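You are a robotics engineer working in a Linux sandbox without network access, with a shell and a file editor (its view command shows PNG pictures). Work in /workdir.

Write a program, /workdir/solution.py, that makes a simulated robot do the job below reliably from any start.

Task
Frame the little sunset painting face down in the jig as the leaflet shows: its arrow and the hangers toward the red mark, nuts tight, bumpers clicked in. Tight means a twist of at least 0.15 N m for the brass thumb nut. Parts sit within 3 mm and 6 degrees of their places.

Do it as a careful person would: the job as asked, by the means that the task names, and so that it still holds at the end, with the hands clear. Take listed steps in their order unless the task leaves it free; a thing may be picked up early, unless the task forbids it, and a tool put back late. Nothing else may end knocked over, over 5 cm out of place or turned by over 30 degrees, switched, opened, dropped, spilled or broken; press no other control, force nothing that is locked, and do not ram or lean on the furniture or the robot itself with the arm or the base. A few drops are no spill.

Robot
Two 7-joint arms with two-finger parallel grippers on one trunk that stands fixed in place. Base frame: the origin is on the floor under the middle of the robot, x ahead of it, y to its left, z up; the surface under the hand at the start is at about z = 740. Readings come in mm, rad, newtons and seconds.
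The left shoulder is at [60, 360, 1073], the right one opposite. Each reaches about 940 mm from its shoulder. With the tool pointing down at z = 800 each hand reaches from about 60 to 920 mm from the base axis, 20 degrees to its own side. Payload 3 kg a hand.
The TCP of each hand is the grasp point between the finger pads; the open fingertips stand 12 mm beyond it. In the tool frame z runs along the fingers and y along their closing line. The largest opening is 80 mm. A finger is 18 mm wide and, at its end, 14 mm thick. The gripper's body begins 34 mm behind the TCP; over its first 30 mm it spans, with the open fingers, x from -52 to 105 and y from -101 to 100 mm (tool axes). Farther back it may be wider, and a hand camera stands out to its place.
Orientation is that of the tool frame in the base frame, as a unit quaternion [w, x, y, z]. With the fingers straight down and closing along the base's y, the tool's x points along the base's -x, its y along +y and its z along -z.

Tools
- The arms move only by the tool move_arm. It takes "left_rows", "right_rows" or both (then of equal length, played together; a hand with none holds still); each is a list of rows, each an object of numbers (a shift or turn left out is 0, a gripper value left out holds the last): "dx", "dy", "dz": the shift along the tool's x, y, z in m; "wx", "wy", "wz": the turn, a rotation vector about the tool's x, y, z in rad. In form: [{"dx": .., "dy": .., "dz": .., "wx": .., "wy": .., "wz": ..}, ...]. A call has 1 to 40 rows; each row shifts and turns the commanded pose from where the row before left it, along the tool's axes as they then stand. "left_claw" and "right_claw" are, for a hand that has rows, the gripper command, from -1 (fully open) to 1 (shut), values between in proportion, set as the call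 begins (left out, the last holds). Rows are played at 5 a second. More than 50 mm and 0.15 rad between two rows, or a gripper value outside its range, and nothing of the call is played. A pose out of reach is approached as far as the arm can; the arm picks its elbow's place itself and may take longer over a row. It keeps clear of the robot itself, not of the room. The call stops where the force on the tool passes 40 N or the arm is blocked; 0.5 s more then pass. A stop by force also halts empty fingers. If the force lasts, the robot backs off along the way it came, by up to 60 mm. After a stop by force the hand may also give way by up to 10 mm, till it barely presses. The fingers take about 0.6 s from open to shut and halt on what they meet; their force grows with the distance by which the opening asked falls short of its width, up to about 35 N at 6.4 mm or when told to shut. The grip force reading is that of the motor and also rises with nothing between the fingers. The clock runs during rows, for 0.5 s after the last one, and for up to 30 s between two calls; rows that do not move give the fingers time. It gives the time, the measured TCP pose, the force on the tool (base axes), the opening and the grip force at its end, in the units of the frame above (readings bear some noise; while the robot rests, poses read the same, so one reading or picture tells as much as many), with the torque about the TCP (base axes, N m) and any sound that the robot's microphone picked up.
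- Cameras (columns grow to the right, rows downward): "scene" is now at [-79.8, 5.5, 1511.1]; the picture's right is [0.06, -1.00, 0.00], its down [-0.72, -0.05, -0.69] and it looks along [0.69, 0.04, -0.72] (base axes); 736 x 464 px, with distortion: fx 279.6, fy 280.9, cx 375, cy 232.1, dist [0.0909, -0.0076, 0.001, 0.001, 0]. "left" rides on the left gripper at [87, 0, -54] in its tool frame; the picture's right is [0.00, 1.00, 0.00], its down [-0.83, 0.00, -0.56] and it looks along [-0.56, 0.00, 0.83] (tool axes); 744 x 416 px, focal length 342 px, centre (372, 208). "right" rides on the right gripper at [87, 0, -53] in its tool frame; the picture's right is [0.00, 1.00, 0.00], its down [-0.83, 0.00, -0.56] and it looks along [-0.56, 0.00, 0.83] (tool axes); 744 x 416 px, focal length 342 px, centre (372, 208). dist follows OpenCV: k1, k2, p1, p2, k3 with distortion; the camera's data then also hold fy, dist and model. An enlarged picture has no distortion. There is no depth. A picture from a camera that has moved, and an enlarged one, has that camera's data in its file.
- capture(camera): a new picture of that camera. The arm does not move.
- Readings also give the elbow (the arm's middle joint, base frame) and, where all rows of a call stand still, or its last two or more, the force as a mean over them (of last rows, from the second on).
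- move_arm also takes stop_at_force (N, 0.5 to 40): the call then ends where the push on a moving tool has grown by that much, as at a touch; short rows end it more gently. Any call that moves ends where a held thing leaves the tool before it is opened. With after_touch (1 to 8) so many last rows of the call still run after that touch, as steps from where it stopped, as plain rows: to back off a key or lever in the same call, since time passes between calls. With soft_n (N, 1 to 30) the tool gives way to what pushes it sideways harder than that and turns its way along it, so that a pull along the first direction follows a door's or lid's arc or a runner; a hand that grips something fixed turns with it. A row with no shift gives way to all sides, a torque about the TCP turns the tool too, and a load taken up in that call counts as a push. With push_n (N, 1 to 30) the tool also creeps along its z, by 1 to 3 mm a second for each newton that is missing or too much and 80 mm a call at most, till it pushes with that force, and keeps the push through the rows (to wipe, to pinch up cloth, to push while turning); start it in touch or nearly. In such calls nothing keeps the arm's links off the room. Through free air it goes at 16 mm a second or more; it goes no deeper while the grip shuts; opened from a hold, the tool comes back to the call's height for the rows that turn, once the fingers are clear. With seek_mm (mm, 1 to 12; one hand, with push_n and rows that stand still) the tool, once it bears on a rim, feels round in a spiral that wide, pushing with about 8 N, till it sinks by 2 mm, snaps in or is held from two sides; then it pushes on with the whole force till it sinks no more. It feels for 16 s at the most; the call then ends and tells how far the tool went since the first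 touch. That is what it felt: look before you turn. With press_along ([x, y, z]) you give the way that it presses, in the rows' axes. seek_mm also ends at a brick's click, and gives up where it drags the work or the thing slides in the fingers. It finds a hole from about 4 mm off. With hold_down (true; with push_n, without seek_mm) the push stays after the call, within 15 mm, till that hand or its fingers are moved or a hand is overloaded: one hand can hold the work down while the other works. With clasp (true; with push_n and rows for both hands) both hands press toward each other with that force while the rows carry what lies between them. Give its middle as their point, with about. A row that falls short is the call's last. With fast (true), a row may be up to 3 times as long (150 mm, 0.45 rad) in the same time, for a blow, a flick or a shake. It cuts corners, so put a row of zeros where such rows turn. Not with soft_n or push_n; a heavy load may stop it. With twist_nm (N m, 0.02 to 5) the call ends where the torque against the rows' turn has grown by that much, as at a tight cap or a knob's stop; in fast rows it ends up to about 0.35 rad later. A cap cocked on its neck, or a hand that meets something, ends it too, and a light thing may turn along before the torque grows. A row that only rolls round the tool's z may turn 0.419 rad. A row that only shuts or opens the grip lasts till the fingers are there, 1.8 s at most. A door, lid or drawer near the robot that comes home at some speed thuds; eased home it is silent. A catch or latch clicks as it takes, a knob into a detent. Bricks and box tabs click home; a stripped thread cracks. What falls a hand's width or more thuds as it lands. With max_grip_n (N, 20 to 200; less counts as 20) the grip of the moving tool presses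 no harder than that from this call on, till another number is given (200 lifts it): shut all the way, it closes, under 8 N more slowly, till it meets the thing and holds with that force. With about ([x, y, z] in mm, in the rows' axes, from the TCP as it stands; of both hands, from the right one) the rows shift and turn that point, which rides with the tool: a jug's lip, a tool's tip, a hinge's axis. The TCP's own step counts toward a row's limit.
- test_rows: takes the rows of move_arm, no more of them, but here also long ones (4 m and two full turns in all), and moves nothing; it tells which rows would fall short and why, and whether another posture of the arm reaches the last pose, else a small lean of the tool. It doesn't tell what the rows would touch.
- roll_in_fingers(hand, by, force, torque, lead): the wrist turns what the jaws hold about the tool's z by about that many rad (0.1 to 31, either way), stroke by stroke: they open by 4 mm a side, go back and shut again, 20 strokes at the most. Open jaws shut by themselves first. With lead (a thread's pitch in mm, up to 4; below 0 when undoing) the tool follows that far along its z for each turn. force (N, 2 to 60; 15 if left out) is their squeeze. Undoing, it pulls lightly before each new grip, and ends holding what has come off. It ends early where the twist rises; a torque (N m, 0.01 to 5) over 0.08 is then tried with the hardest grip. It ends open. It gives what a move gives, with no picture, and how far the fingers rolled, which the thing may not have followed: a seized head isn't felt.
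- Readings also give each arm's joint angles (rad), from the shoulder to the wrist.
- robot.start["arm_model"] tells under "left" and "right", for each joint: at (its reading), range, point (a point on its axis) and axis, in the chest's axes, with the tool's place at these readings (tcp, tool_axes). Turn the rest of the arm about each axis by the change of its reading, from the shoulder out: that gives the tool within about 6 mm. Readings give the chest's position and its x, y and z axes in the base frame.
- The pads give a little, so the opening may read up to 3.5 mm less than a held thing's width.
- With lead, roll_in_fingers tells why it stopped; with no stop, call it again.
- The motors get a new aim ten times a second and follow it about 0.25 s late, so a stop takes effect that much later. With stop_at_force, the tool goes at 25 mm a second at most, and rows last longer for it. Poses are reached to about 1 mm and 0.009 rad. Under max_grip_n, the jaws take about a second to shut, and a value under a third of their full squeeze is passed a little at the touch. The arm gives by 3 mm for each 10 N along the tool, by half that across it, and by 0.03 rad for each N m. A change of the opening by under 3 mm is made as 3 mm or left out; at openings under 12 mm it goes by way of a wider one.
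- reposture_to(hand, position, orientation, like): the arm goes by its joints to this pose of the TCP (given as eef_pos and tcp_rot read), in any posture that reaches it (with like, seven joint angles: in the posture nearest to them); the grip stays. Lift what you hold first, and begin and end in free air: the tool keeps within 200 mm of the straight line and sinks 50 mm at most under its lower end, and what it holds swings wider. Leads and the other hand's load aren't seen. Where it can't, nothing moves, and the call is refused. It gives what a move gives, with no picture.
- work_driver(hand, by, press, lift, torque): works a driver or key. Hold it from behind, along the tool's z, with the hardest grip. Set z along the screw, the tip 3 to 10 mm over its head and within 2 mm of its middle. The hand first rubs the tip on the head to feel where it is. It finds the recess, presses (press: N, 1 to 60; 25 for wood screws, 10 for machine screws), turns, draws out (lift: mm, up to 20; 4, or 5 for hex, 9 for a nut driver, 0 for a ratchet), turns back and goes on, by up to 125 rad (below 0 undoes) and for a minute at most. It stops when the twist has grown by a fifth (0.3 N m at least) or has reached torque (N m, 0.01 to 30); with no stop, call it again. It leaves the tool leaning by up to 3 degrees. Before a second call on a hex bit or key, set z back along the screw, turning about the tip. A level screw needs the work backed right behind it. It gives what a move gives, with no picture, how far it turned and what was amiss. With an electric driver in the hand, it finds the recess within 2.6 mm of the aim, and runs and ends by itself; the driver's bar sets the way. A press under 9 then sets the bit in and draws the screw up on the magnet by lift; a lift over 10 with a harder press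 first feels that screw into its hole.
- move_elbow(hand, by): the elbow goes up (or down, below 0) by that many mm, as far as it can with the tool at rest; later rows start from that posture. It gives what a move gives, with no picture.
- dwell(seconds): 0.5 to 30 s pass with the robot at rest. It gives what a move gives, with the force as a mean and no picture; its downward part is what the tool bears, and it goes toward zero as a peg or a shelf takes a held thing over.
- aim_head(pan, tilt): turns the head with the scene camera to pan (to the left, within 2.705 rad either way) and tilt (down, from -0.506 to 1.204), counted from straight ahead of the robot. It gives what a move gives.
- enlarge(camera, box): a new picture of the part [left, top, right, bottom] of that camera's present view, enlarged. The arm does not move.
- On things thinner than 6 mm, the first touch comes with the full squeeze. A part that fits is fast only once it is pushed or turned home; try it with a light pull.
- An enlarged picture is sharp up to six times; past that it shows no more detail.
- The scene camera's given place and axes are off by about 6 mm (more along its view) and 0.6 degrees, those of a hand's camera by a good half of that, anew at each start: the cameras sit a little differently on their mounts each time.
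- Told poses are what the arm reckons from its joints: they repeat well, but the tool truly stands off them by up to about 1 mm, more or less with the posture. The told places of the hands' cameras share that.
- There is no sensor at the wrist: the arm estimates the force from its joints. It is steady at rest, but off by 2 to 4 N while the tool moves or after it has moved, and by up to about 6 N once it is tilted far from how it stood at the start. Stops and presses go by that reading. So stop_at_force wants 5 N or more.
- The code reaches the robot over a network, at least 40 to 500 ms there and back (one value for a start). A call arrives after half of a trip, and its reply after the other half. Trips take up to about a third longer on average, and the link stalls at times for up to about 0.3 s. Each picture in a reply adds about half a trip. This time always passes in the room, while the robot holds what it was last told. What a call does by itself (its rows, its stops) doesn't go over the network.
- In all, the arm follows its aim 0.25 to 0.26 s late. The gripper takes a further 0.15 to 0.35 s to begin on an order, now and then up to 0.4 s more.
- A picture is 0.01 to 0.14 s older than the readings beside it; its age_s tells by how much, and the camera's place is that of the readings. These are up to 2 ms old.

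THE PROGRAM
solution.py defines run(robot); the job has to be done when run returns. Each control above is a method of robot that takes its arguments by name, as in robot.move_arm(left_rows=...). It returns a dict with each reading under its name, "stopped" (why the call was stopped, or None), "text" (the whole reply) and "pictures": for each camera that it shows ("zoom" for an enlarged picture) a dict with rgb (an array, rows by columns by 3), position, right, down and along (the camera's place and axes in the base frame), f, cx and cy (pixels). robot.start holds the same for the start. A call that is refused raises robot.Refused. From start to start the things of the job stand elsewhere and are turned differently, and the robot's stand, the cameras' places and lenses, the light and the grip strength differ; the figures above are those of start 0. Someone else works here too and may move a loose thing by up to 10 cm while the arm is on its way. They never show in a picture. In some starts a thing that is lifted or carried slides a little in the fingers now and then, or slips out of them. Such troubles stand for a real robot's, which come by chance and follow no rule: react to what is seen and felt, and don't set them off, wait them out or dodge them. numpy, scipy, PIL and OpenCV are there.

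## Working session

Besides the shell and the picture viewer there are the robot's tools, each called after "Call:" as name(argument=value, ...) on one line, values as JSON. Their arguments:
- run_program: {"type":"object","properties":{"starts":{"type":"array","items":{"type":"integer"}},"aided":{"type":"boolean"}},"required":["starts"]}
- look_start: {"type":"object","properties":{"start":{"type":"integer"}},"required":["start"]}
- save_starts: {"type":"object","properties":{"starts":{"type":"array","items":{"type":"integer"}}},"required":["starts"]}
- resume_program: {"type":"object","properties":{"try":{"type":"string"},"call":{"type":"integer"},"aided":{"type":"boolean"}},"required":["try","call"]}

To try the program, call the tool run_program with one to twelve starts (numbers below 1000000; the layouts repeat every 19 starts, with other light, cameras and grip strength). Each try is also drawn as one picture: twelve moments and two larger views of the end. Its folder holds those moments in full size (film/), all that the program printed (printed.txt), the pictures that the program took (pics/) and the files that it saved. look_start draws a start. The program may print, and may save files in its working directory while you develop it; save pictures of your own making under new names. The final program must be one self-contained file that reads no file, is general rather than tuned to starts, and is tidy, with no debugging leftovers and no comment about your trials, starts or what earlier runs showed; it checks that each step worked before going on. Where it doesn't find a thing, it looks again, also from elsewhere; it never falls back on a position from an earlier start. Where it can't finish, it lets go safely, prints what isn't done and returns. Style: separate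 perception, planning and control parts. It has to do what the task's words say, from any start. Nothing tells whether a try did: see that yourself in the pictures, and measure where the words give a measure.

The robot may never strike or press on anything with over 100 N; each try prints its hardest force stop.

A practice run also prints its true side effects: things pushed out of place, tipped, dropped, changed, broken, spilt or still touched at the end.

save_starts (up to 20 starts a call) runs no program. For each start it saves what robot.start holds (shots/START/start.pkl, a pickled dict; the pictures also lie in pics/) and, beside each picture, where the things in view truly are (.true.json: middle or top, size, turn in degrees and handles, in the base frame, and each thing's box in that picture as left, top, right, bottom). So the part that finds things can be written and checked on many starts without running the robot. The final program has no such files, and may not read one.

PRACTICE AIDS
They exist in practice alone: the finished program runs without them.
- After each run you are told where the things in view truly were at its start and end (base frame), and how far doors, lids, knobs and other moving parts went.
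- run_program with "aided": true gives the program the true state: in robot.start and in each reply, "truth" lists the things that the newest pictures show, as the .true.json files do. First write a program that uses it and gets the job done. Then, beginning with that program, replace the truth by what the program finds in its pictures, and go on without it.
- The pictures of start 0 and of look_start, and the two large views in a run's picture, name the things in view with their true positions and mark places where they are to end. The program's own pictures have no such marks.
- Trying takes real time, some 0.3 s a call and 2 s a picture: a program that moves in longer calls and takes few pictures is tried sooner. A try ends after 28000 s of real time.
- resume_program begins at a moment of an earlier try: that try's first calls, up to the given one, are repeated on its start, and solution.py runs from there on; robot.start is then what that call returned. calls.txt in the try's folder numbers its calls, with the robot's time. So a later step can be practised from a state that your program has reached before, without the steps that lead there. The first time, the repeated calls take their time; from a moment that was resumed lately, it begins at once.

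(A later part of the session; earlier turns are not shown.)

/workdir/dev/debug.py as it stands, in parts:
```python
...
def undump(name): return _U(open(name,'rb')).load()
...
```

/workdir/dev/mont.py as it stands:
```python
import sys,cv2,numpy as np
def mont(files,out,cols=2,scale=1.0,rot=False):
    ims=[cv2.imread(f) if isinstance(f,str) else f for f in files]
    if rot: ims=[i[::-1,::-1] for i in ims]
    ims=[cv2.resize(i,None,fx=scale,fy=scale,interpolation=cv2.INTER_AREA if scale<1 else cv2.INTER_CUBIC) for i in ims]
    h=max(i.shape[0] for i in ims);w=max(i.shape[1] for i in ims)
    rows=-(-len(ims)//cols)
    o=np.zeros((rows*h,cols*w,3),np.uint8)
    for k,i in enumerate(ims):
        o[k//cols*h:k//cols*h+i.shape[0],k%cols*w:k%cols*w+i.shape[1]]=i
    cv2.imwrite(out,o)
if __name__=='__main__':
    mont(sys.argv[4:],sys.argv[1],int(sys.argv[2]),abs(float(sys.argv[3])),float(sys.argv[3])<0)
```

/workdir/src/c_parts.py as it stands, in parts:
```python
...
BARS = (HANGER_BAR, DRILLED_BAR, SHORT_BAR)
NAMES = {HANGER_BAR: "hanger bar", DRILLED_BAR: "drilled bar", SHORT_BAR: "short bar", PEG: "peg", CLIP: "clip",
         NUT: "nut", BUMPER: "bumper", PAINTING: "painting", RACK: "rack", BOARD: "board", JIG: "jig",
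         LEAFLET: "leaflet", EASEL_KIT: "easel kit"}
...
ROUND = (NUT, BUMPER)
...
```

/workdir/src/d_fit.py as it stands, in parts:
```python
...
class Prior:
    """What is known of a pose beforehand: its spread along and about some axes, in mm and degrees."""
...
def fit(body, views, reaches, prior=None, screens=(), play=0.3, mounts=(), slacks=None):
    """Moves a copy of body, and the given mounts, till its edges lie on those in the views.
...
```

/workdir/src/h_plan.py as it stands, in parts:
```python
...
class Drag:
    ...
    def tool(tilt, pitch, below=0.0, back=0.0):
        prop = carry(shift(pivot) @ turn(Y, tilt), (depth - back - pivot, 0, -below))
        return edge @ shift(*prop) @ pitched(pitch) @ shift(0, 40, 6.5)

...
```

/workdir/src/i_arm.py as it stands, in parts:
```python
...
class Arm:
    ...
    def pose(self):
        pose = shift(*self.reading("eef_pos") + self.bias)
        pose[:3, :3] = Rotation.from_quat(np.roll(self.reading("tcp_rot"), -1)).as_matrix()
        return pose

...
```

View /tmp/m.png

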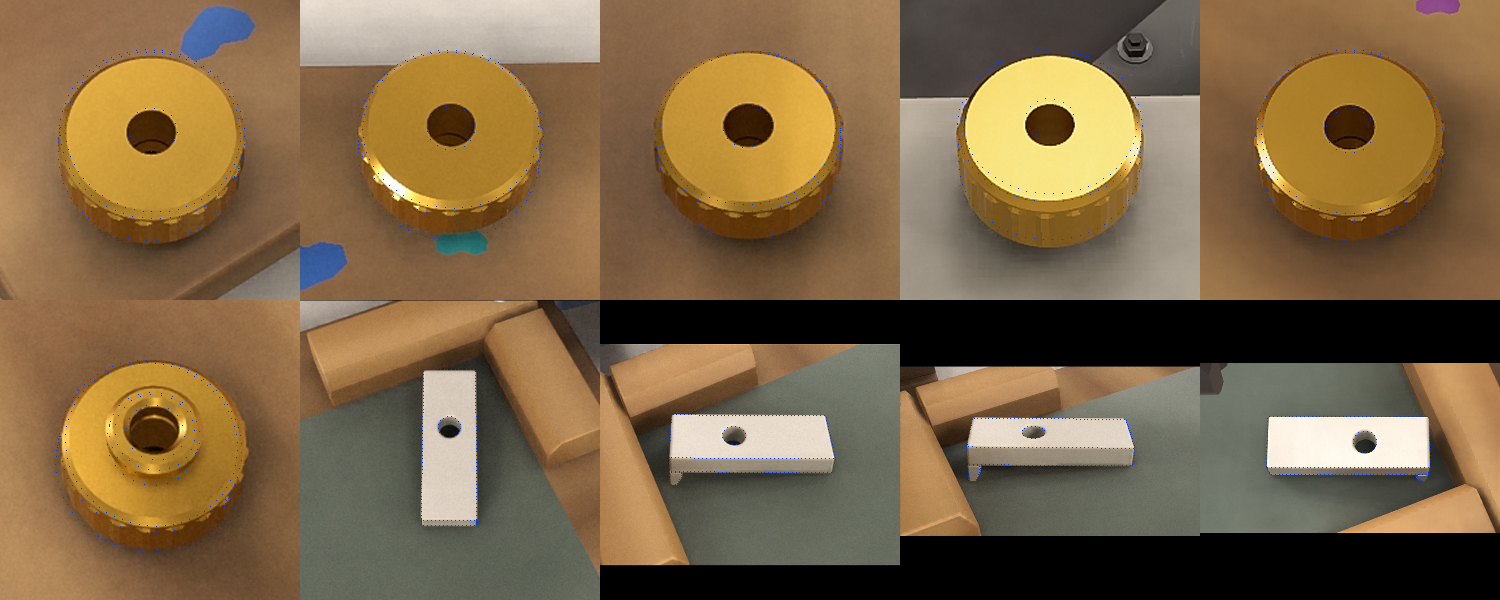

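```bash
cd /workdir; for f in $(grep -l "roll_in_fingers" runs/*/solution.py | cut -d/ -f2); do echo == $f; tail -n 16 runs/$f/printed.txt | cut -c1-330; done | tail -50; sed -n 1,18p dev/x11.py | cut -c1-240
```

```text
== 025_start2
  d107_sighted_short_bar s=0.79 [-1.29  0.16  0.   -0.   -0.    0.03]
push [ 0.1   0.2  -0.15] [ 0.41  0.14 15.57  0.    0.06 -0.15] 0.6
{'left_mean force': [1.25, -0.46, 1.17], 'right_mean force': [0.63, -0.47, -0.31], 'fingers rolled': 12.008, 'strokes': 5}
_ft_torque: [0.07, 0.3, -0.1]
right_grip_width: 31.3
right_finger_force: 0.1
right_joint angles: [0.728, 0.859, -0.244, 1.515, 0.312, 0.773, 1.616]
right_elbow: [291.1, -181.1, 1219.0]
chest position: [-0.1, -0.1, 1073.0]
chest axes: [[1.0, 0.0, 0.0], [0.0, 1.0, 0.0], [0.0, 0.0, 1.0]]
head pan, tilt: [0.045, 0.799]
fingers rolled: 12.008
strokes: 5
[   0.15    2.1    14.11    4.83    5.06 -147.96] 31.3 1.616
  d109_seated_nut s=0.88 [ 0.18 -0.07  7.02  1.8  -0.87  0.03]
CHECKPOINT nuts call 439 t=865.1 real=541
== 027_start2
[5.13 0.25]
0 -4.77 19.3 [ 4.5  -1.46] -0.01 0.01 [-0.5 -1.5  1. ] [ 0.08  1.15 20.47] 822.4 False snap
1 -1.44 20.6 [ 4.15 -0.48] 0.08 -0.03 [ 0.8 -0.7 -0.3] [ 0.78 -0.36 20.19] 831.5 False 
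2 0.0 19.3 [ 4.09 -0.71] -0.08 -0.09 [ 1.8 -0.4  1.6] [-0.47 -0.81 19.89] 836.7 False 
3 0.0 19.3 [ 3.87 -0.7 ] -0.02 -0.03 [ 2.4 -0.5  1. ] [-0.02  0.32 19.74] 842.1 False 
4 0.0 19.3 [ 4.17 -0.68] -0.02 -0.03 [1.1 0.1 1.4] [ 0.06  0.51 18.93] 847.6 False 
5 0.0 19.3 [ 4.38 -0.62] -0.08 -0.08 [1.  0.7 0.7] [ 0.06  0.12 19.9 ] 852.8 False 
6 0.0 19.3 [ 4.2  -0.64] -0.06 -0.07 [ 1.2 -0.3  0.5] [ 0.22 -0.19 19.98] 858.0 False 
7 0.0 19.3 [ 4.07 -0.73] -0.07 -0.08 [-0.2 -0.7  0.8] [ 0.26  0.99 19.96] 863.4 False 
8 0.0 19.3 [ 3.97 -0.66] -0.05 -0.04 [2.3 0.7 1.8] [ 0.3   0.03 19.72] 868.8 False 
9 0.0 19.3 [ 4.21 -0.6 ] 0.02 0.02 [ 0.1 -1.5  1.2] [ 0.26  0.17 20.  ] 874.2 False 
10 0.0 19.3 [ 3.91 -0.59] -0.02 -0.01 [1.7 2.  1.7] [ 0.06  0.19 19.67] 879.8 False 
11 0.0 19.3 [ 4.01 -0.67] -0.01 -0.01 [1.4 0.8 1.7] [ 0.12  0.41 18.85] 885.2 False 
{'left_mean force': [-0.01, 0.3, 0.58], 'right_mean force': [0.66, -0.64, 1.16], 'fingers rolled': 3.002, 'strokes': 3} None
[ 4.22 -1.46]
CHECKPOINT nut call 536 t=910.8 real=395
== 028_start2
[5.09 0.54]
0 -4.4 20.7 [ 4.9  -1.85] -0.03 -0.03 [ 0.1 -0.3  0.7] [ 0.43  0.22 20.55] 822.0 False snap
1 -4.4 20.4 [ 4.22 -1.39] 0.01 0.05 [4.9 0.1 1.3] [-0.18 -0.38 21.01] 832.4 False 
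2 -4.41 20.2 [ 3.71 -1.08] -0.01 -0.03 [ 3.2 -3.4  2. ] [-0.23  0.63 19.91] 843.0 False 
3 -4.4 20.7 [ 3.   -0.83] 0.02 -0.02 [ 3.5 -2.1  2. ] [-0.35  0.57 19.89] 853.3 False 
4 -4.41 19.5 [ 2.35 -0.69] 0.03 -0.03 [ 3.6 -1.   1.6] [-0.28 -0.14 19.2 ] 863.5 False 
5 -4.41 20.7 [ 1.65 -1.01] 0.06 0.08 [ 2.9 -1.9  1.5] [-0.17  0.53 18.12] 873.7 False 
6 -4.4 19.5 [ 1.17 -0.87] -0.13 -0.02 [2.3 0.  1.9] [-0.21  0.78 18.09] 885.7 False 
7 -2.87 20.6 [0.51 0.13] -0.08 -0.1 [ 1.  -0.4  1.9] [ 0.2   0.18 17.79] 896.0 True 
8 -0.42 20.7 [-0.06 -4.71] -0.14 0.19 [-0.9 -1.6  0.6] [-0.4  -1.77 16.42] 903.4 True 
{'left_mean force': [-0.04, 0.83, 1.05], 'right_mean force': [1.15, -0.2, 1.27], 'fingers rolled': 3.002, 'strokes': 2} None
[ 0.58 -0.81]
CHECKPOINT nut call 518 t=914.3 real=242
def run(robot):
    crew=resume(robot,'026_start2/ck_nut.pkl'); w=crew.world; DBG['verbose']=0
    place=('nut',1); arm=crew.left; goal=w.goal(place)
    def height():
        v=arm.look(carry(raised(goal,3),NUT.corners),20); m=sighted(v,w.built[place],[],(.05,.05,3),(.02,)*3); note('nut',v,m,goal); w.built[place]=m.body
        c=sighted(v,w.built['clip',1],[m.body],(1,1,.02),(.02,.02,5)); return np.array([m.body.pose[2,3]-goal[2,3], step_of(inverse(w.goal(('clip',1)))@c.body.pose)[5]*57.3])
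    tool=placed(DOWN,goal[:3,3]+(0,0,20.5)); crew.travel(arm,tool); arm.move(raised(tool,30),opening=32,rest=2)
    w.hosts(place)[0].pose=sighted(arm.look(),w.hosts(place)[0],w.screens(w.hosts(place)[0])).body.pose; goal=w.goal(place)
    tool=placed(DOWN,goal[:3,3]+(0,0,20.5)); arm.move(tool,step=10,rest=2); say(height())
    def roll(by,**o):
        n=math.ceil(abs(by)/.4); r=crew.link.call('move_arm',**{arm.side+'_rows':[{'wz':by/n}]*n},**o)
        arm.aim=arm.pose if r['stopped'] else arm.aim@turn(Z,math.degrees(by)); return r['stopped']
    stops=0
    for k in range(12):
        roll(arm.joints[6]-1.7); arm.move(placed(placed(turn(Z,heading(arm.aim[:3,1])-90)@DOWN,0),goal[:3,3]+(0,0,max(0,w.built[place].pose[2,3]-goal[2,3])+15.5)))
        arm.move(rest=1,opening=0); q=arm.joints[6]; t0=arm.reading('ft_torque')[2]; o=arm.opening
        st=roll(5.0,twist_nm=0.3); tq=arm.reading('ft_torque')[2]; f=arm.force; arm.move(rest=1,opening=32)
        say(k,round(arm.joints[6]-q,2),o,height(),t0,tq,f,(arm.pose-goal)[:3,3],crew.link.readings['time_s'],bool(st),crew.link.readings.pop('heard',''))
```

```bash
cd /workdir/runs; for d in 035_start15 036_start21 036_start29 036_start32; do echo == $d; grep -E -B2 "^Setback|HEARD" $d/printed.txt | grep -vE "^--|closed|REFUSED|DRAG|dragged|touch" | cut -c1-130 | head -16; done; for d in 036*; do echo $d $(grep -c closed $d/printed.txt) $(grep -E "_load_" $d/printed.txt | sed 's/ *d[0-9]*_load_//; s/  */ /g' | tr '\n' ';' | cut -c1-420); done
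```

```text
== 035_start15
[62 d4] hanger bar [499. 384. 761.] left lean 0 w26 -> ('bar', 0)
Setback: the hanger bar is not where it was.
Setback: the right arm does not get where it should.
[226 d38] short bar [546. 461. 761.] left lean 0 w26 -> ('bar', 3)
Setback: the short bar slipped out of the fingers.
[303 d58] peg [ 535. -155.  746.] right lean 1 w10 -> ('peg', 2)
Setback: the peg slipped out of the fingers.
enter True [ 0.17 -0.12  0.15] 8.815683976530067 0.3
Setback: the peg is not in its place.
enter False [-0.03 -0.41  0.05] 12.852323938764812 11.5
seek False [-1.12  2.24 13.35 -0.28  0.14  1.18]
Setback: the peg does not go into its place.
enter False [-0.06  0.2  -0.13] 13.194880558703176 9.0
seek False [ 0.82  1.61 13.4  -0.41  0.33  1.1 ]
Setback: the peg does not go into its place.
enter False [ 0.2  -0.08  0.1 ] 12.634802453483871 8.7
== 036_start21
  down 22.45 [0.8 0.1 1.5]
[82 d6] ! None
Setback: the hanger bar does not go down into the jig.
  down 2.1 [-2.4  0.4  8.3]
[128 d13] ! None
Setback: the hanger bar does not go down into the jig.
STOP[346] reposture_to stopped (left hand): the held thing left the tool; the commanded pose is now the measured one
HEARD[346] thud
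[347 d68] ! [809.   8. 849.]
Setback: the peg slipped out of the fingers.
  tight 1.01 0.16 -0.03
[872 d166] ! None
Setback: the nut is not tight yet.
== 036_start29
[125 d16] short bar [606. 365. 761.] left lean 0 w26 -> ('bar', 3)
[129 d17] ! [606. 365. 761.]
Setback: the short bar is not where it was.
  tight 0.75 0.06 -0.08
[813 d159] ! None
Setback: the nut is not tight yet.
  tight 0.31 0.12 -0.11
[843 d163] ! None
Setback: the nut is not tight yet.
== 036_start32
STOP[89] move_arm stopped in row 3 (left hand): the held thing left the tool; the commanded pose is now the measured one
[90 d10] ! [600. 487. 801.]
Setback: the hanger bar slipped out of the fingers.
STOP[178] move_arm stopped in row 2 (left hand): the held thing left the tool; the commanded pose is now the measured one
[179 d30] ! [809. 560. 876.]
Setback: the short bar slipped out of the fingers.
STOP[751] reposture_to stopped (right hand): the held thing left the tool; the commanded pose is now the measured one
HEARD[751] thud
[752 d154] ! [ 559. -103.  869.]
Setback: the nut slipped out of the fingers.
036_start21 22 hanger_bar s=0.59 [-3.7 -0.1 0. 0. 3.3 0.2];hanger_bar s=0.69 [-2.2 0.2 -0.1 0. -0.3 0. ];hanger_bar s=0.60 [ 0.9 -0.1 0. -0. -2.2 0.1];hanger_bar s=0.60 [-3.1 -0.1 0. -0. 3.3 0.3];hanger_bar s=0.71 [-3. 0.2 -0.2 -0. 0.8 -0.1];hanger_bar s=0.61 [ 0.8 -0.1 0. -0. -2.3 0.1];drilled_bar s=0.81 [ 0.5 0. 0. -0. -1.8 -0. ];clip s=0.87 [ 2.7 -0.1 -0.1 0. -1.5 -0.5];nut s=0.61 [ 0. 1.6 -0. 0. 0. -0. ];
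036_start24 8 hanger_bar s=0.69 [-0.2 0. 0. -0. -1.9 0.6];drilled_bar s=0.76 [-1.2 0. 0. -0. 1.8 -0.5];drilled_bar s=0.61 [-0.5 0. 0. -0. 2.1 0.1];
036_start25 8 hanger_bar s=0.87 [-0.7 -0.1 0. -0. -1.8 0.2];drilled_bar s=0.61 [-0.7 0. 0. -0. 2.3 -0.1];
036_start27 3 hanger_bar s=0.71 [-3.3 -0. 0.4 -0.1 3.9 -0.2];drilled_bar s=0.29 [ 0. -0.1 -0. -0. -0.1 0.3];drilled_bar s=0.51 [-1. 0.2 -0.1 0. -1.4 -0.6];drilled_bar s=0.70 [-1.7 0.1 0. -0. 2. -0.5];
036_start29 16 drilled_bar s=0.69 [-1.7 -0. 0. -0. 2.2 -0.5];drilled_bar s=0.58 [-0.8 -0. 0. -0. 2.3 -0. ];painting s=0.84 [-1.6 -0. 0. -0.1 0. -0.4];
036_start32 23 hanger_bar s=0.73 [-0.7 0. -0. -0.1 3. -0.4];short_bar s=0.79 [ 0.2 0. -0. 0. -2. 0.2];nut s=0.37 [ 1.1 2.2 0. 0. -0. 0. ];nut s=0.20 [-0.8 -1.4 0.1 -0. -0. -0. ];nut s=0.23 [-0.7 -1.4 -0. 0. 0. 0. ];
```

```bash
cd /workdir; cat > /tmp/t.py <<'E'
exec(open('/workdir/dev/off.py').read())
R=collections.defaultdict(list)
for f in sorted(glob.glob('/workdir/runs/036_start*/d*_load_*.pkl')):
    v,(b,)=undump(f)
    ax=v.tool[:3,:3]; rnd=b.shape in ROUND
    t=fit(b,[v],(0.7,0.5,0.4),Prior(b.pose,(1.5,.1,.02),(.1,.1,.5),ax),play=.01)
    m=fit(b,[v],(3,2,1.5,1,0.7,0.5,0.4),Prior(b.pose,(3,.1,3),(.1,4,.5),ax),play=.01)
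    d=(m.body.middle-b.middle)@ax; r=np.degrees(Rotation.from_matrix(m.body.pose[:3,:3]@b.pose[:3,:3].T).as_rotvec()@ax)
    R['bar' if b.shape in BARS else NAMES[b.shape]].append((f[23:25]+f[26:30],t.support,m.support,d[0],d[2],r[1]))
for k,L in R.items():
    A=np.array([l[1:] for l in L]); med=np.median(A,0); mad=1.48*np.median(np.abs(A-med),0)
    print(k,len(L),'med',med,'sd',mad)
    print('   ',' '.join(f"{l[0]}:{l[1]:.2f}>{l[2]:.2f}({l[3]:.1f},{l[4]:.1f},{l[5]:.1f})" for l in L if l[2]-l[1]>0.07 or l[1]<0.55 or abs(l[5])>3))
E
python3 /tmp/t.py
```

```text
bar 58 med [ 0.8   0.82  0.05 -0.68 -0.47] sd [0.12 0.1  0.12 0.91 0.62]
    21d003:0.60>0.75(-4.0,3.1,2.6) 21d004:0.57>0.80(-5.1,3.5,3.1) 21d006:0.60>0.72(-0.1,-5.9,-4.4) 21d010:0.61>0.83(-6.1,4.0,3.5) 21d011:0.57>0.86(-7.0,4.3,3.7) 21d012:0.72>0.80(-3.4,-1.9,-1.4) 21d013:0.61>0.73(0.2,-5.9,-4.4) 21d022:0.81>0.93(-0.2,2.0,1.6) 21d023:0.82>0.96(-0.1,2.0,1.7) 24d043:0.77>0.84(0.1,-1.7,-1.4) 24d045:0.62>0.82(0.1,-4.5,-3.5) 25d010:0.60>0.83(0.1,-4.2,-3.5) 27d007:0.93>0.69(-0.2,0.2,4.6) 27d015:0.30>0.53(-3.1,4.6,-1.6) 27d016:0.54>0.57(1.4,0.5,0.3) 29d010:0.58>0.73(-0.0,-4.0,-3.1)
peg 35 med [ 0.96  0.98  0.39 -0.31  0.11] sd [0.02 0.01 0.57 0.43 0.17]
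    21d073:0.79>0.86(1.6,-1.3,0.4) 32d074:0.86>0.96(1.5,-1.1,0.2)
painting 12 med [ 0.79  0.82  0.25 -0.65  0.05] sd [0.03 0.04 0.14 0.29 0.36]
    25d068:0.82>0.95(0.3,-2.5,-0.1) 32d083:0.79>0.95(-0.2,-1.7,-0.3)
clip 28 med [ 0.87  0.87  0.58 -0.54  0.26] sd [0.03 0.03 0.78 0.69 0.69]
    21d108:0.88>0.86(-0.9,0.2,-3.2) 29d107:0.84>0.91(-1.9,1.3,-0.8) 29d115:0.91>0.86(0.7,-1.5,-3.4)
nut 25 med [ 0.74  0.92 -0.61  0.6   1.49] sd [0.1  0.02 0.73 0.6  0.46]
    21d135:0.67>0.94(-0.9,0.9,1.9) 21d136:0.72>0.93(-1.1,1.0,1.8) 21d158:0.81>0.94(-0.4,0.5,1.4) 21d159:0.80>0.92(-0.1,0.2,1.6) 21d173:0.81>0.95(-1.5,1.3,0.7) 21d181:0.80>0.92(0.1,0.1,1.9) 21d182:0.61>0.94(-1.5,1.4,2.1) 29d128:0.67>0.93(-0.9,0.9,1.9) 29d129:0.70>0.91(-1.0,0.9,1.7) 29d139:0.57>0.92(-1.8,1.6,1.8) 29d140:0.61>0.94(-1.8,1.6,1.8) 29d151:0.76>0.93(-0.3,0.4,1.8) 29d152:0.76>0.94(-0.6,0.6,1.6) 29d170:0.68>0.93(-1.5,1.3,1.5) 32d127:0.79>0.93(-0.7,0.6,1.4) 32d128:0.74>0.87(-0.8,0.7,0.7) 32d139:0.77>0.92(-0.4,0.5,1.3) 32d140:0.81>0.94(-0.3,0.4,1.5) 32d150:0.65>0.60(-2.2,1.4,-6.9) 32d154:0.81>0.91(-0.1,0.2,1.6) 32d160:0.40>0.85(3.6,-3.1,0.6) 32d186:0.20>0.41(2.8,-1.1,-4.5) 32d192:0.24>0.29(-0.6,1.1,-0.1)
```

```bash
cd /workdir; wc -l src/*.py dev/*.py; cat dev/build.sh; cat dev/debug.py; cat dev/off.py; cat dev/sub.py
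```

```text
   104 src/a_geometry.py
   204 src/b_shapes.py
   230 src/c_parts.py
   300 src/d_fit.py
   371 src/e_detect.py
    76 src/f_kinematics.py
   148 src/g_world.py
   410 src/h_plan.py
   191 src/i_arm.py
    69 src/j_crew.py
   184 src/k_look.py
   347 src/l_skills.py
    98 src/m_job.py
    24 dev/ba.py
    51 dev/base0.py
    31 dev/collect1.py
    23 dev/collect2.py
    75 dev/debug.py
    31 dev/dry.py
    22 dev/lib.py
    33 dev/m_bar.py
    51 dev/m_fing.py
    25 dev/m_jig.py
    12 dev/m_jig2.py
    43 dev/m_nut.py
    24 dev/m_small.py
    66 dev/measure.py
    13 dev/mont.py
    60 dev/off.py
     6 dev/sub.py
    34 dev/t_small.py
    17 dev/x1.py
    36 dev/x10.py
    22 dev/x11.py
    27 dev/x12.py
    18 dev/x2.py
     6 dev/x3.py
    13 dev/x4.py
    17 dev/x5.py
    34 dev/x6.py
    44 dev/x7.py
    16 dev/x8.py
    21 dev/x9.py
    46 dev/x_survey.py
     2 dev/xs.py
  3675 total
#!/bin/bash
# build.sh [extra files]: concatenates src parts (+ dev extras) into solution.py
cd /workdir; cat src/[a-z]_*.py "$@" > solution.py; python3 -c "import ast;ast.parse(open('solution.py').read())"; wc -l solution.py
# ---- development harness (not part of the final program) ----
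import pickle,time,io,os,glob
np.set_printoptions(linewidth=200,precision=2,suppress=True)
K=np.array([1,1,1,57.3,57.3,57.3])
def ps(T): return f"{T[:3,3].round(2)} {Rotation.from_matrix(T[:3,:3]).as_euler('ZYX',degrees=True).round(1)}"
SH={v:k for k,v in NAMES.items()}
DBG=dict(calls=0,n=0,t0=time.time())
class _P(pickle.Pickler):
    def persistent_id(s,o):
        if isinstance(o,Shape) and o in NAMES: return ('s',NAMES[o])
        if o is DBG.get('robot'): return ('r','')
        if isinstance(o,type) and o.__module__==__name__: return ('c',o.__name__)
class _U(pickle.Unpickler):
    def persistent_load(s,p): return SH[p[1]] if p[0]=='s' else DBG.get('robot') if p[0]=='r' else globals()[p[1]]
def _vstate(v): d={k:x for k,x in v.__dict__.items() if k!='image'}; d['rgb']=cv2.imencode('.png',v.rgb.astype(np.uint8))[1]; return d
def _vset(v,d): v.__dict__.update(d); v.rgb=cv2.imdecode(d['rgb'],1).astype(np.float32); v.image=cv2.GaussianBlur(v.rgb,(0,0),0.7)
View.__getstate__=_vstate; View.__setstate__=_vset
def dump(o,name):
    with open(name,'wb') as f: _P(f).dump(o)
def undump(name): return _U(open(name,'rb')).load()
def checkpoint(o,name): dump((DBG['calls'],DBG['n'],o),f"ck_{name}.pkl"); print(f"CHECKPOINT {name} call {DBG['calls']} t={DBG['link'].readings['time_s']} real={time.time()-DBG['t0']:.0f}")
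def restore(path):
    DBG['calls'],DBG['n'],o=undump(path); return o
_call=Link.call
def _counted(s,control,**a):
    DBG['link']=s
    try: r=_call(s,control,**a)
    except s.robot.Refused as e: print('REFUSED',control,str(e)[:160]); raise
    DBG['calls']+=1
    if r.get('stopped') and not (('stop_at_force' in a or 'twist_nm' in a) and '40' not in str(r['stopped'])) : print(f"STOP[{DBG['calls']}]",control,str(r['stopped'])[:110])
    if r.get('heard'): print(f"HEARD[{DBG['calls']}]",str(r['heard'])[:60])
    if time.time()-DBG['t0']>DBG.get('cap',2600) and not DBG.get('capped'): DBG['capped']=1; raise Stuck('DEV time cap')
    return r
Link.call=_counted
def draw(v,bodies,screens=(),gain=1.25):
    im=np.clip(255*(v.rgb[:,:,::-1]/255)**(1/gain),0,255).astype(np.uint8)
    for i,b in enumerate(bodies):
        for p in Trace(v,b,[o for o in list(bodies)+list(screens) if o is not b]).pixels:
            x,y=np.round(p).astype(int); im[y:y+2,x:x+2]=((255,60,0),(0,0,255),(0,200,0))[i%3]
    return np.ascontiguousarray(im[::-1,::-1])
def show(tag,v,*bodies):
    DBG['n']+=1; name=f"d{DBG['n']:03d}_{tag.replace(' ','_')}"; cv2.imwrite(name+'.jpg',draw(v,bodies),[1,90]); dump((v,bodies),name+'.pkl'); return name
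def resume(robot,path):
    DBG['robot']=robot; o=restore('/workdir/runs/'+path); crew=o if isinstance(o,Crew) else o.crew
    crew.link.readings.update(robot.start); DBG['link']=crew.link; return o
def say(*a): print(' ',*[(x[:34] if isinstance(x,str) else round(float(x),2) if isinstance(x,float) else x) for x in a])
def note(tag,v,m,ref):
    n=show(tag+'_'+NAMES[m.body.shape],v,m.body)
    e=step_of(inverse(ref)@alike(m.body,ref))*K
    if DBG.get('verbose',1) or tag=='load' and (m.support<0.55 or np.abs(e).max()>1.5): print(f"  {n} s={m.support:.2f}",e.round(1))
def stage(crew):
    w=crew.world; key=(len(w.built),len(w.fast))
    name={4:'bars',8:'pegs',9:'painting',13:'clips',17:'nuts'}.get(key[0])
    if name and not DBG.get('ck'+name) and all(p in w.fast for p,b in w.built.items() if b.shape in PROUD): DBG['ck'+name]=1; checkpoint(crew,name)
_carry_out=carry_out
def carry_out(crew,plan):
    if isinstance(plan,Drag): print(f"[{DBG['calls']} d{DBG['n']}] DRAG {NAMES[plan.part.shape]} {plan.part.middle.round()} {plan.arm.side} lean {angle_between(plan.tool[:3,2],-Z):.0f}"); return _carry_out(crew,plan)
    print(f"[{DBG['calls']} d{DBG['n']}] {NAMES[plan.part.shape]} {plan.part.middle.round()} {plan.arm.side} lean {angle_between((plan.part.pose@plan.grip.tool)[:3,2],-Z):.0f} w{plan.grip.width:.0f} ->",plan.place or (plan.goal[:3,3].round(),round(stance(Body(plan.part.shape,plan.goal))[2])))
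    _carry_out(crew,plan)
def stock(w): print(' '.join(f"{NAMES[p.shape][:2]}{p.support*100:.0f}"+(f"/{stance(p)[1]}.{stance(p)[2]:.0f}" if stance(p)[1] or stance(p)[2]>10 else '') for p in w.loose),'| missing',{NAMES[s]:w.missing(s) for s in KIT if w.missing(s)},[NAMES[b.shape][:2] for b in w.fixtures])
_survey=survey
def survey(crew):
    DBG['robot']=crew.link.robot; _survey(crew); stock(crew.world); checkpoint(crew,'survey')
DBG['verbose']=0

_setback_init=Setback.__init__
def _sb(s,message,point=None):
    _setback_init(s,message,point); DBG['sb']=DBG.get('sb',0)+1
    if 'link' in DBG: print(f"[{DBG['calls']} d{DBG['n']}] !", None if point is None else np.round(point))
    if DBG['sb']==DBG.get('maxsb',9): raise Stuck('DEV setback cap: '+message)
Setback.__init__=_sb
_run=run
def run(robot):
    try: _run(robot)
    finally: print(f"END calls={DBG['calls']} t={DBG['link'].readings['time_s']} real={time.time()-DBG['t0']:.0f} setbacks={DBG.get('sb',0)}")
import sys,glob
sys.path.insert(0,'/workdir/dev')
from mont import mont
for f in sorted(glob.glob('/workdir/src/[a-z]_*.py'))+['/workdir/dev/debug.py']: exec(compile(open(f).read(),f,'exec'),globals())
class _U(_U):
    def find_class(s,m,n): return globals()[n] if m in('<run_path>','__main__') else super().find_class(m,n)
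def ld(pat): return undump(sorted(glob.glob('/workdir/runs/'+pat+'*.pkl'))[-1])

import json
def srun(s): return sorted(d for d in glob.glob(f'/workdir/runs/03[234]_start{s}'))[-1]
def load_views(d,crew,opening=80):
    out={}
    for f in sorted(glob.glob(d+'/pics/*.json')):
        n=os.path.basename(f)[:-5]
        if 'scene' in n or n.startswith('000') or 'zoom' in n: continue
        p=json.load(open(f)); p['rgb']=cv2.imread(f[:-5]+'.png')[:,:,::-1]
        out[n]=View(p,(crew.left if 'left' in n else crew.right).mount,opening)
    return out
def survey_of(s):
    d=srun(s); crew=restore(d+'/ck_survey.pkl'); return crew,load_views(d,crew)
import re
def truth(s):
    t=open('/workdir/survey.txt').read().split('== start ')[s+1]; out=[]
    for l in t.split('\n')[1:]:
        m=re.match(r'\s+(.*?) \[(.*?)\] \[.*?\] (\S+) (\S+)',l)
        if m:
            n=m[1]; sh=next(v for k,v in (('nut',NUT),('drilled',DRILLED_BAR),('hanger',HANGER_BAR),('short',SHORT_BAR),('painting',PAINTING),('clip',CLIP),('peg',PEG)) if k in n)
            out.append((sh,np.array(eval(m[2])),float(m[3]),float(m[4])))
    return out
def survey_views(s):
    crew,V=survey_of(s); V=list(V.values())
    n=14+(s==3)+0; 
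    return crew,V
def compare(w,s):
    left=[p for p in w.loose]; out=[]
    for sh,m,yaw,tilt in truth(s):
        c=[p for p in left if p.shape is sh and np.linalg.norm((p.middle-m)[:2])<6]
        if c:
            left.remove(c[0])
            if c[0].support<0.62: out.append(f"weak {NAMES[sh]}{m} {c[0].support:.2f}")
        else: out.append(f"MISSED {NAMES[sh]}{m}")
    J=inverse(w.jig.pose)
    return out,' '.join(f"{NAMES[p.shape][:2]}{p.support*100:.0f}@{carry(J,p.middle)[:2].round().astype(int)}" for p in left)
def restock(s):
    crew,V=survey_of(s); V=list(V.values()); w=crew.world; J=inverse(w.jig.pose)
    V=V[1:] if s==16 else V
    V=[V[0]]+V[2:14]
    tops=[v for v in V[1:] if v.pose[2,2]<-0.85]; slants=[v for v in V if v not in tops]
    w.loose=[]; w.fixtures=[b for b in w.fixtures if b.shape in (JIG,LEAFLET)]+[find_easel_kit(tops,w.jig)]
    take_stock(w,tops+slants,w.about_jig)
    w.span_table()
    return crew,tops+slants
def crop(v,point,bodies=(),r=30,size=240):
    c=v.project(point); k=size/(2*r*v.scale(point)); M=np.c_[np.eye(2)*k,size/2-k*c]
    im=cv2.warpAffine(np.ascontiguousarray(v.rgb[:,:,::-1]),M,(size,size),flags=cv2.INTER_CUBIC).clip(0,255).astype(np.uint8)
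    for i,b in enumerate(bodies):
        for p in Trace(v,b).pixels:
            x,y=np.round(k*(p-c)+size/2).astype(int)
            if 0<=x<size and 0<=y<size: im[y:y+1,x:x+1]=((255,60,0),(0,0,255),(0,200,0))[i%3]
    return np.ascontiguousarray(im[::-1,::-1])
def sub(f,a,b,n=1):
    f='/workdir/src/'+f if not f.startswith('/') else f
    s=open(f).read(); assert s.count(a)>=1,(f,a); open(f,'w').write(s.replace(a,b,n))
def cut(f,start,end,new):
    f='/workdir/src/'+f if not f.startswith('/') else f
    s=open(f).read(); a=s.index(start); b=s.index(end,a+1) if end else len(s); open(f,'w').write(s[:a]+new+s[b:])
```

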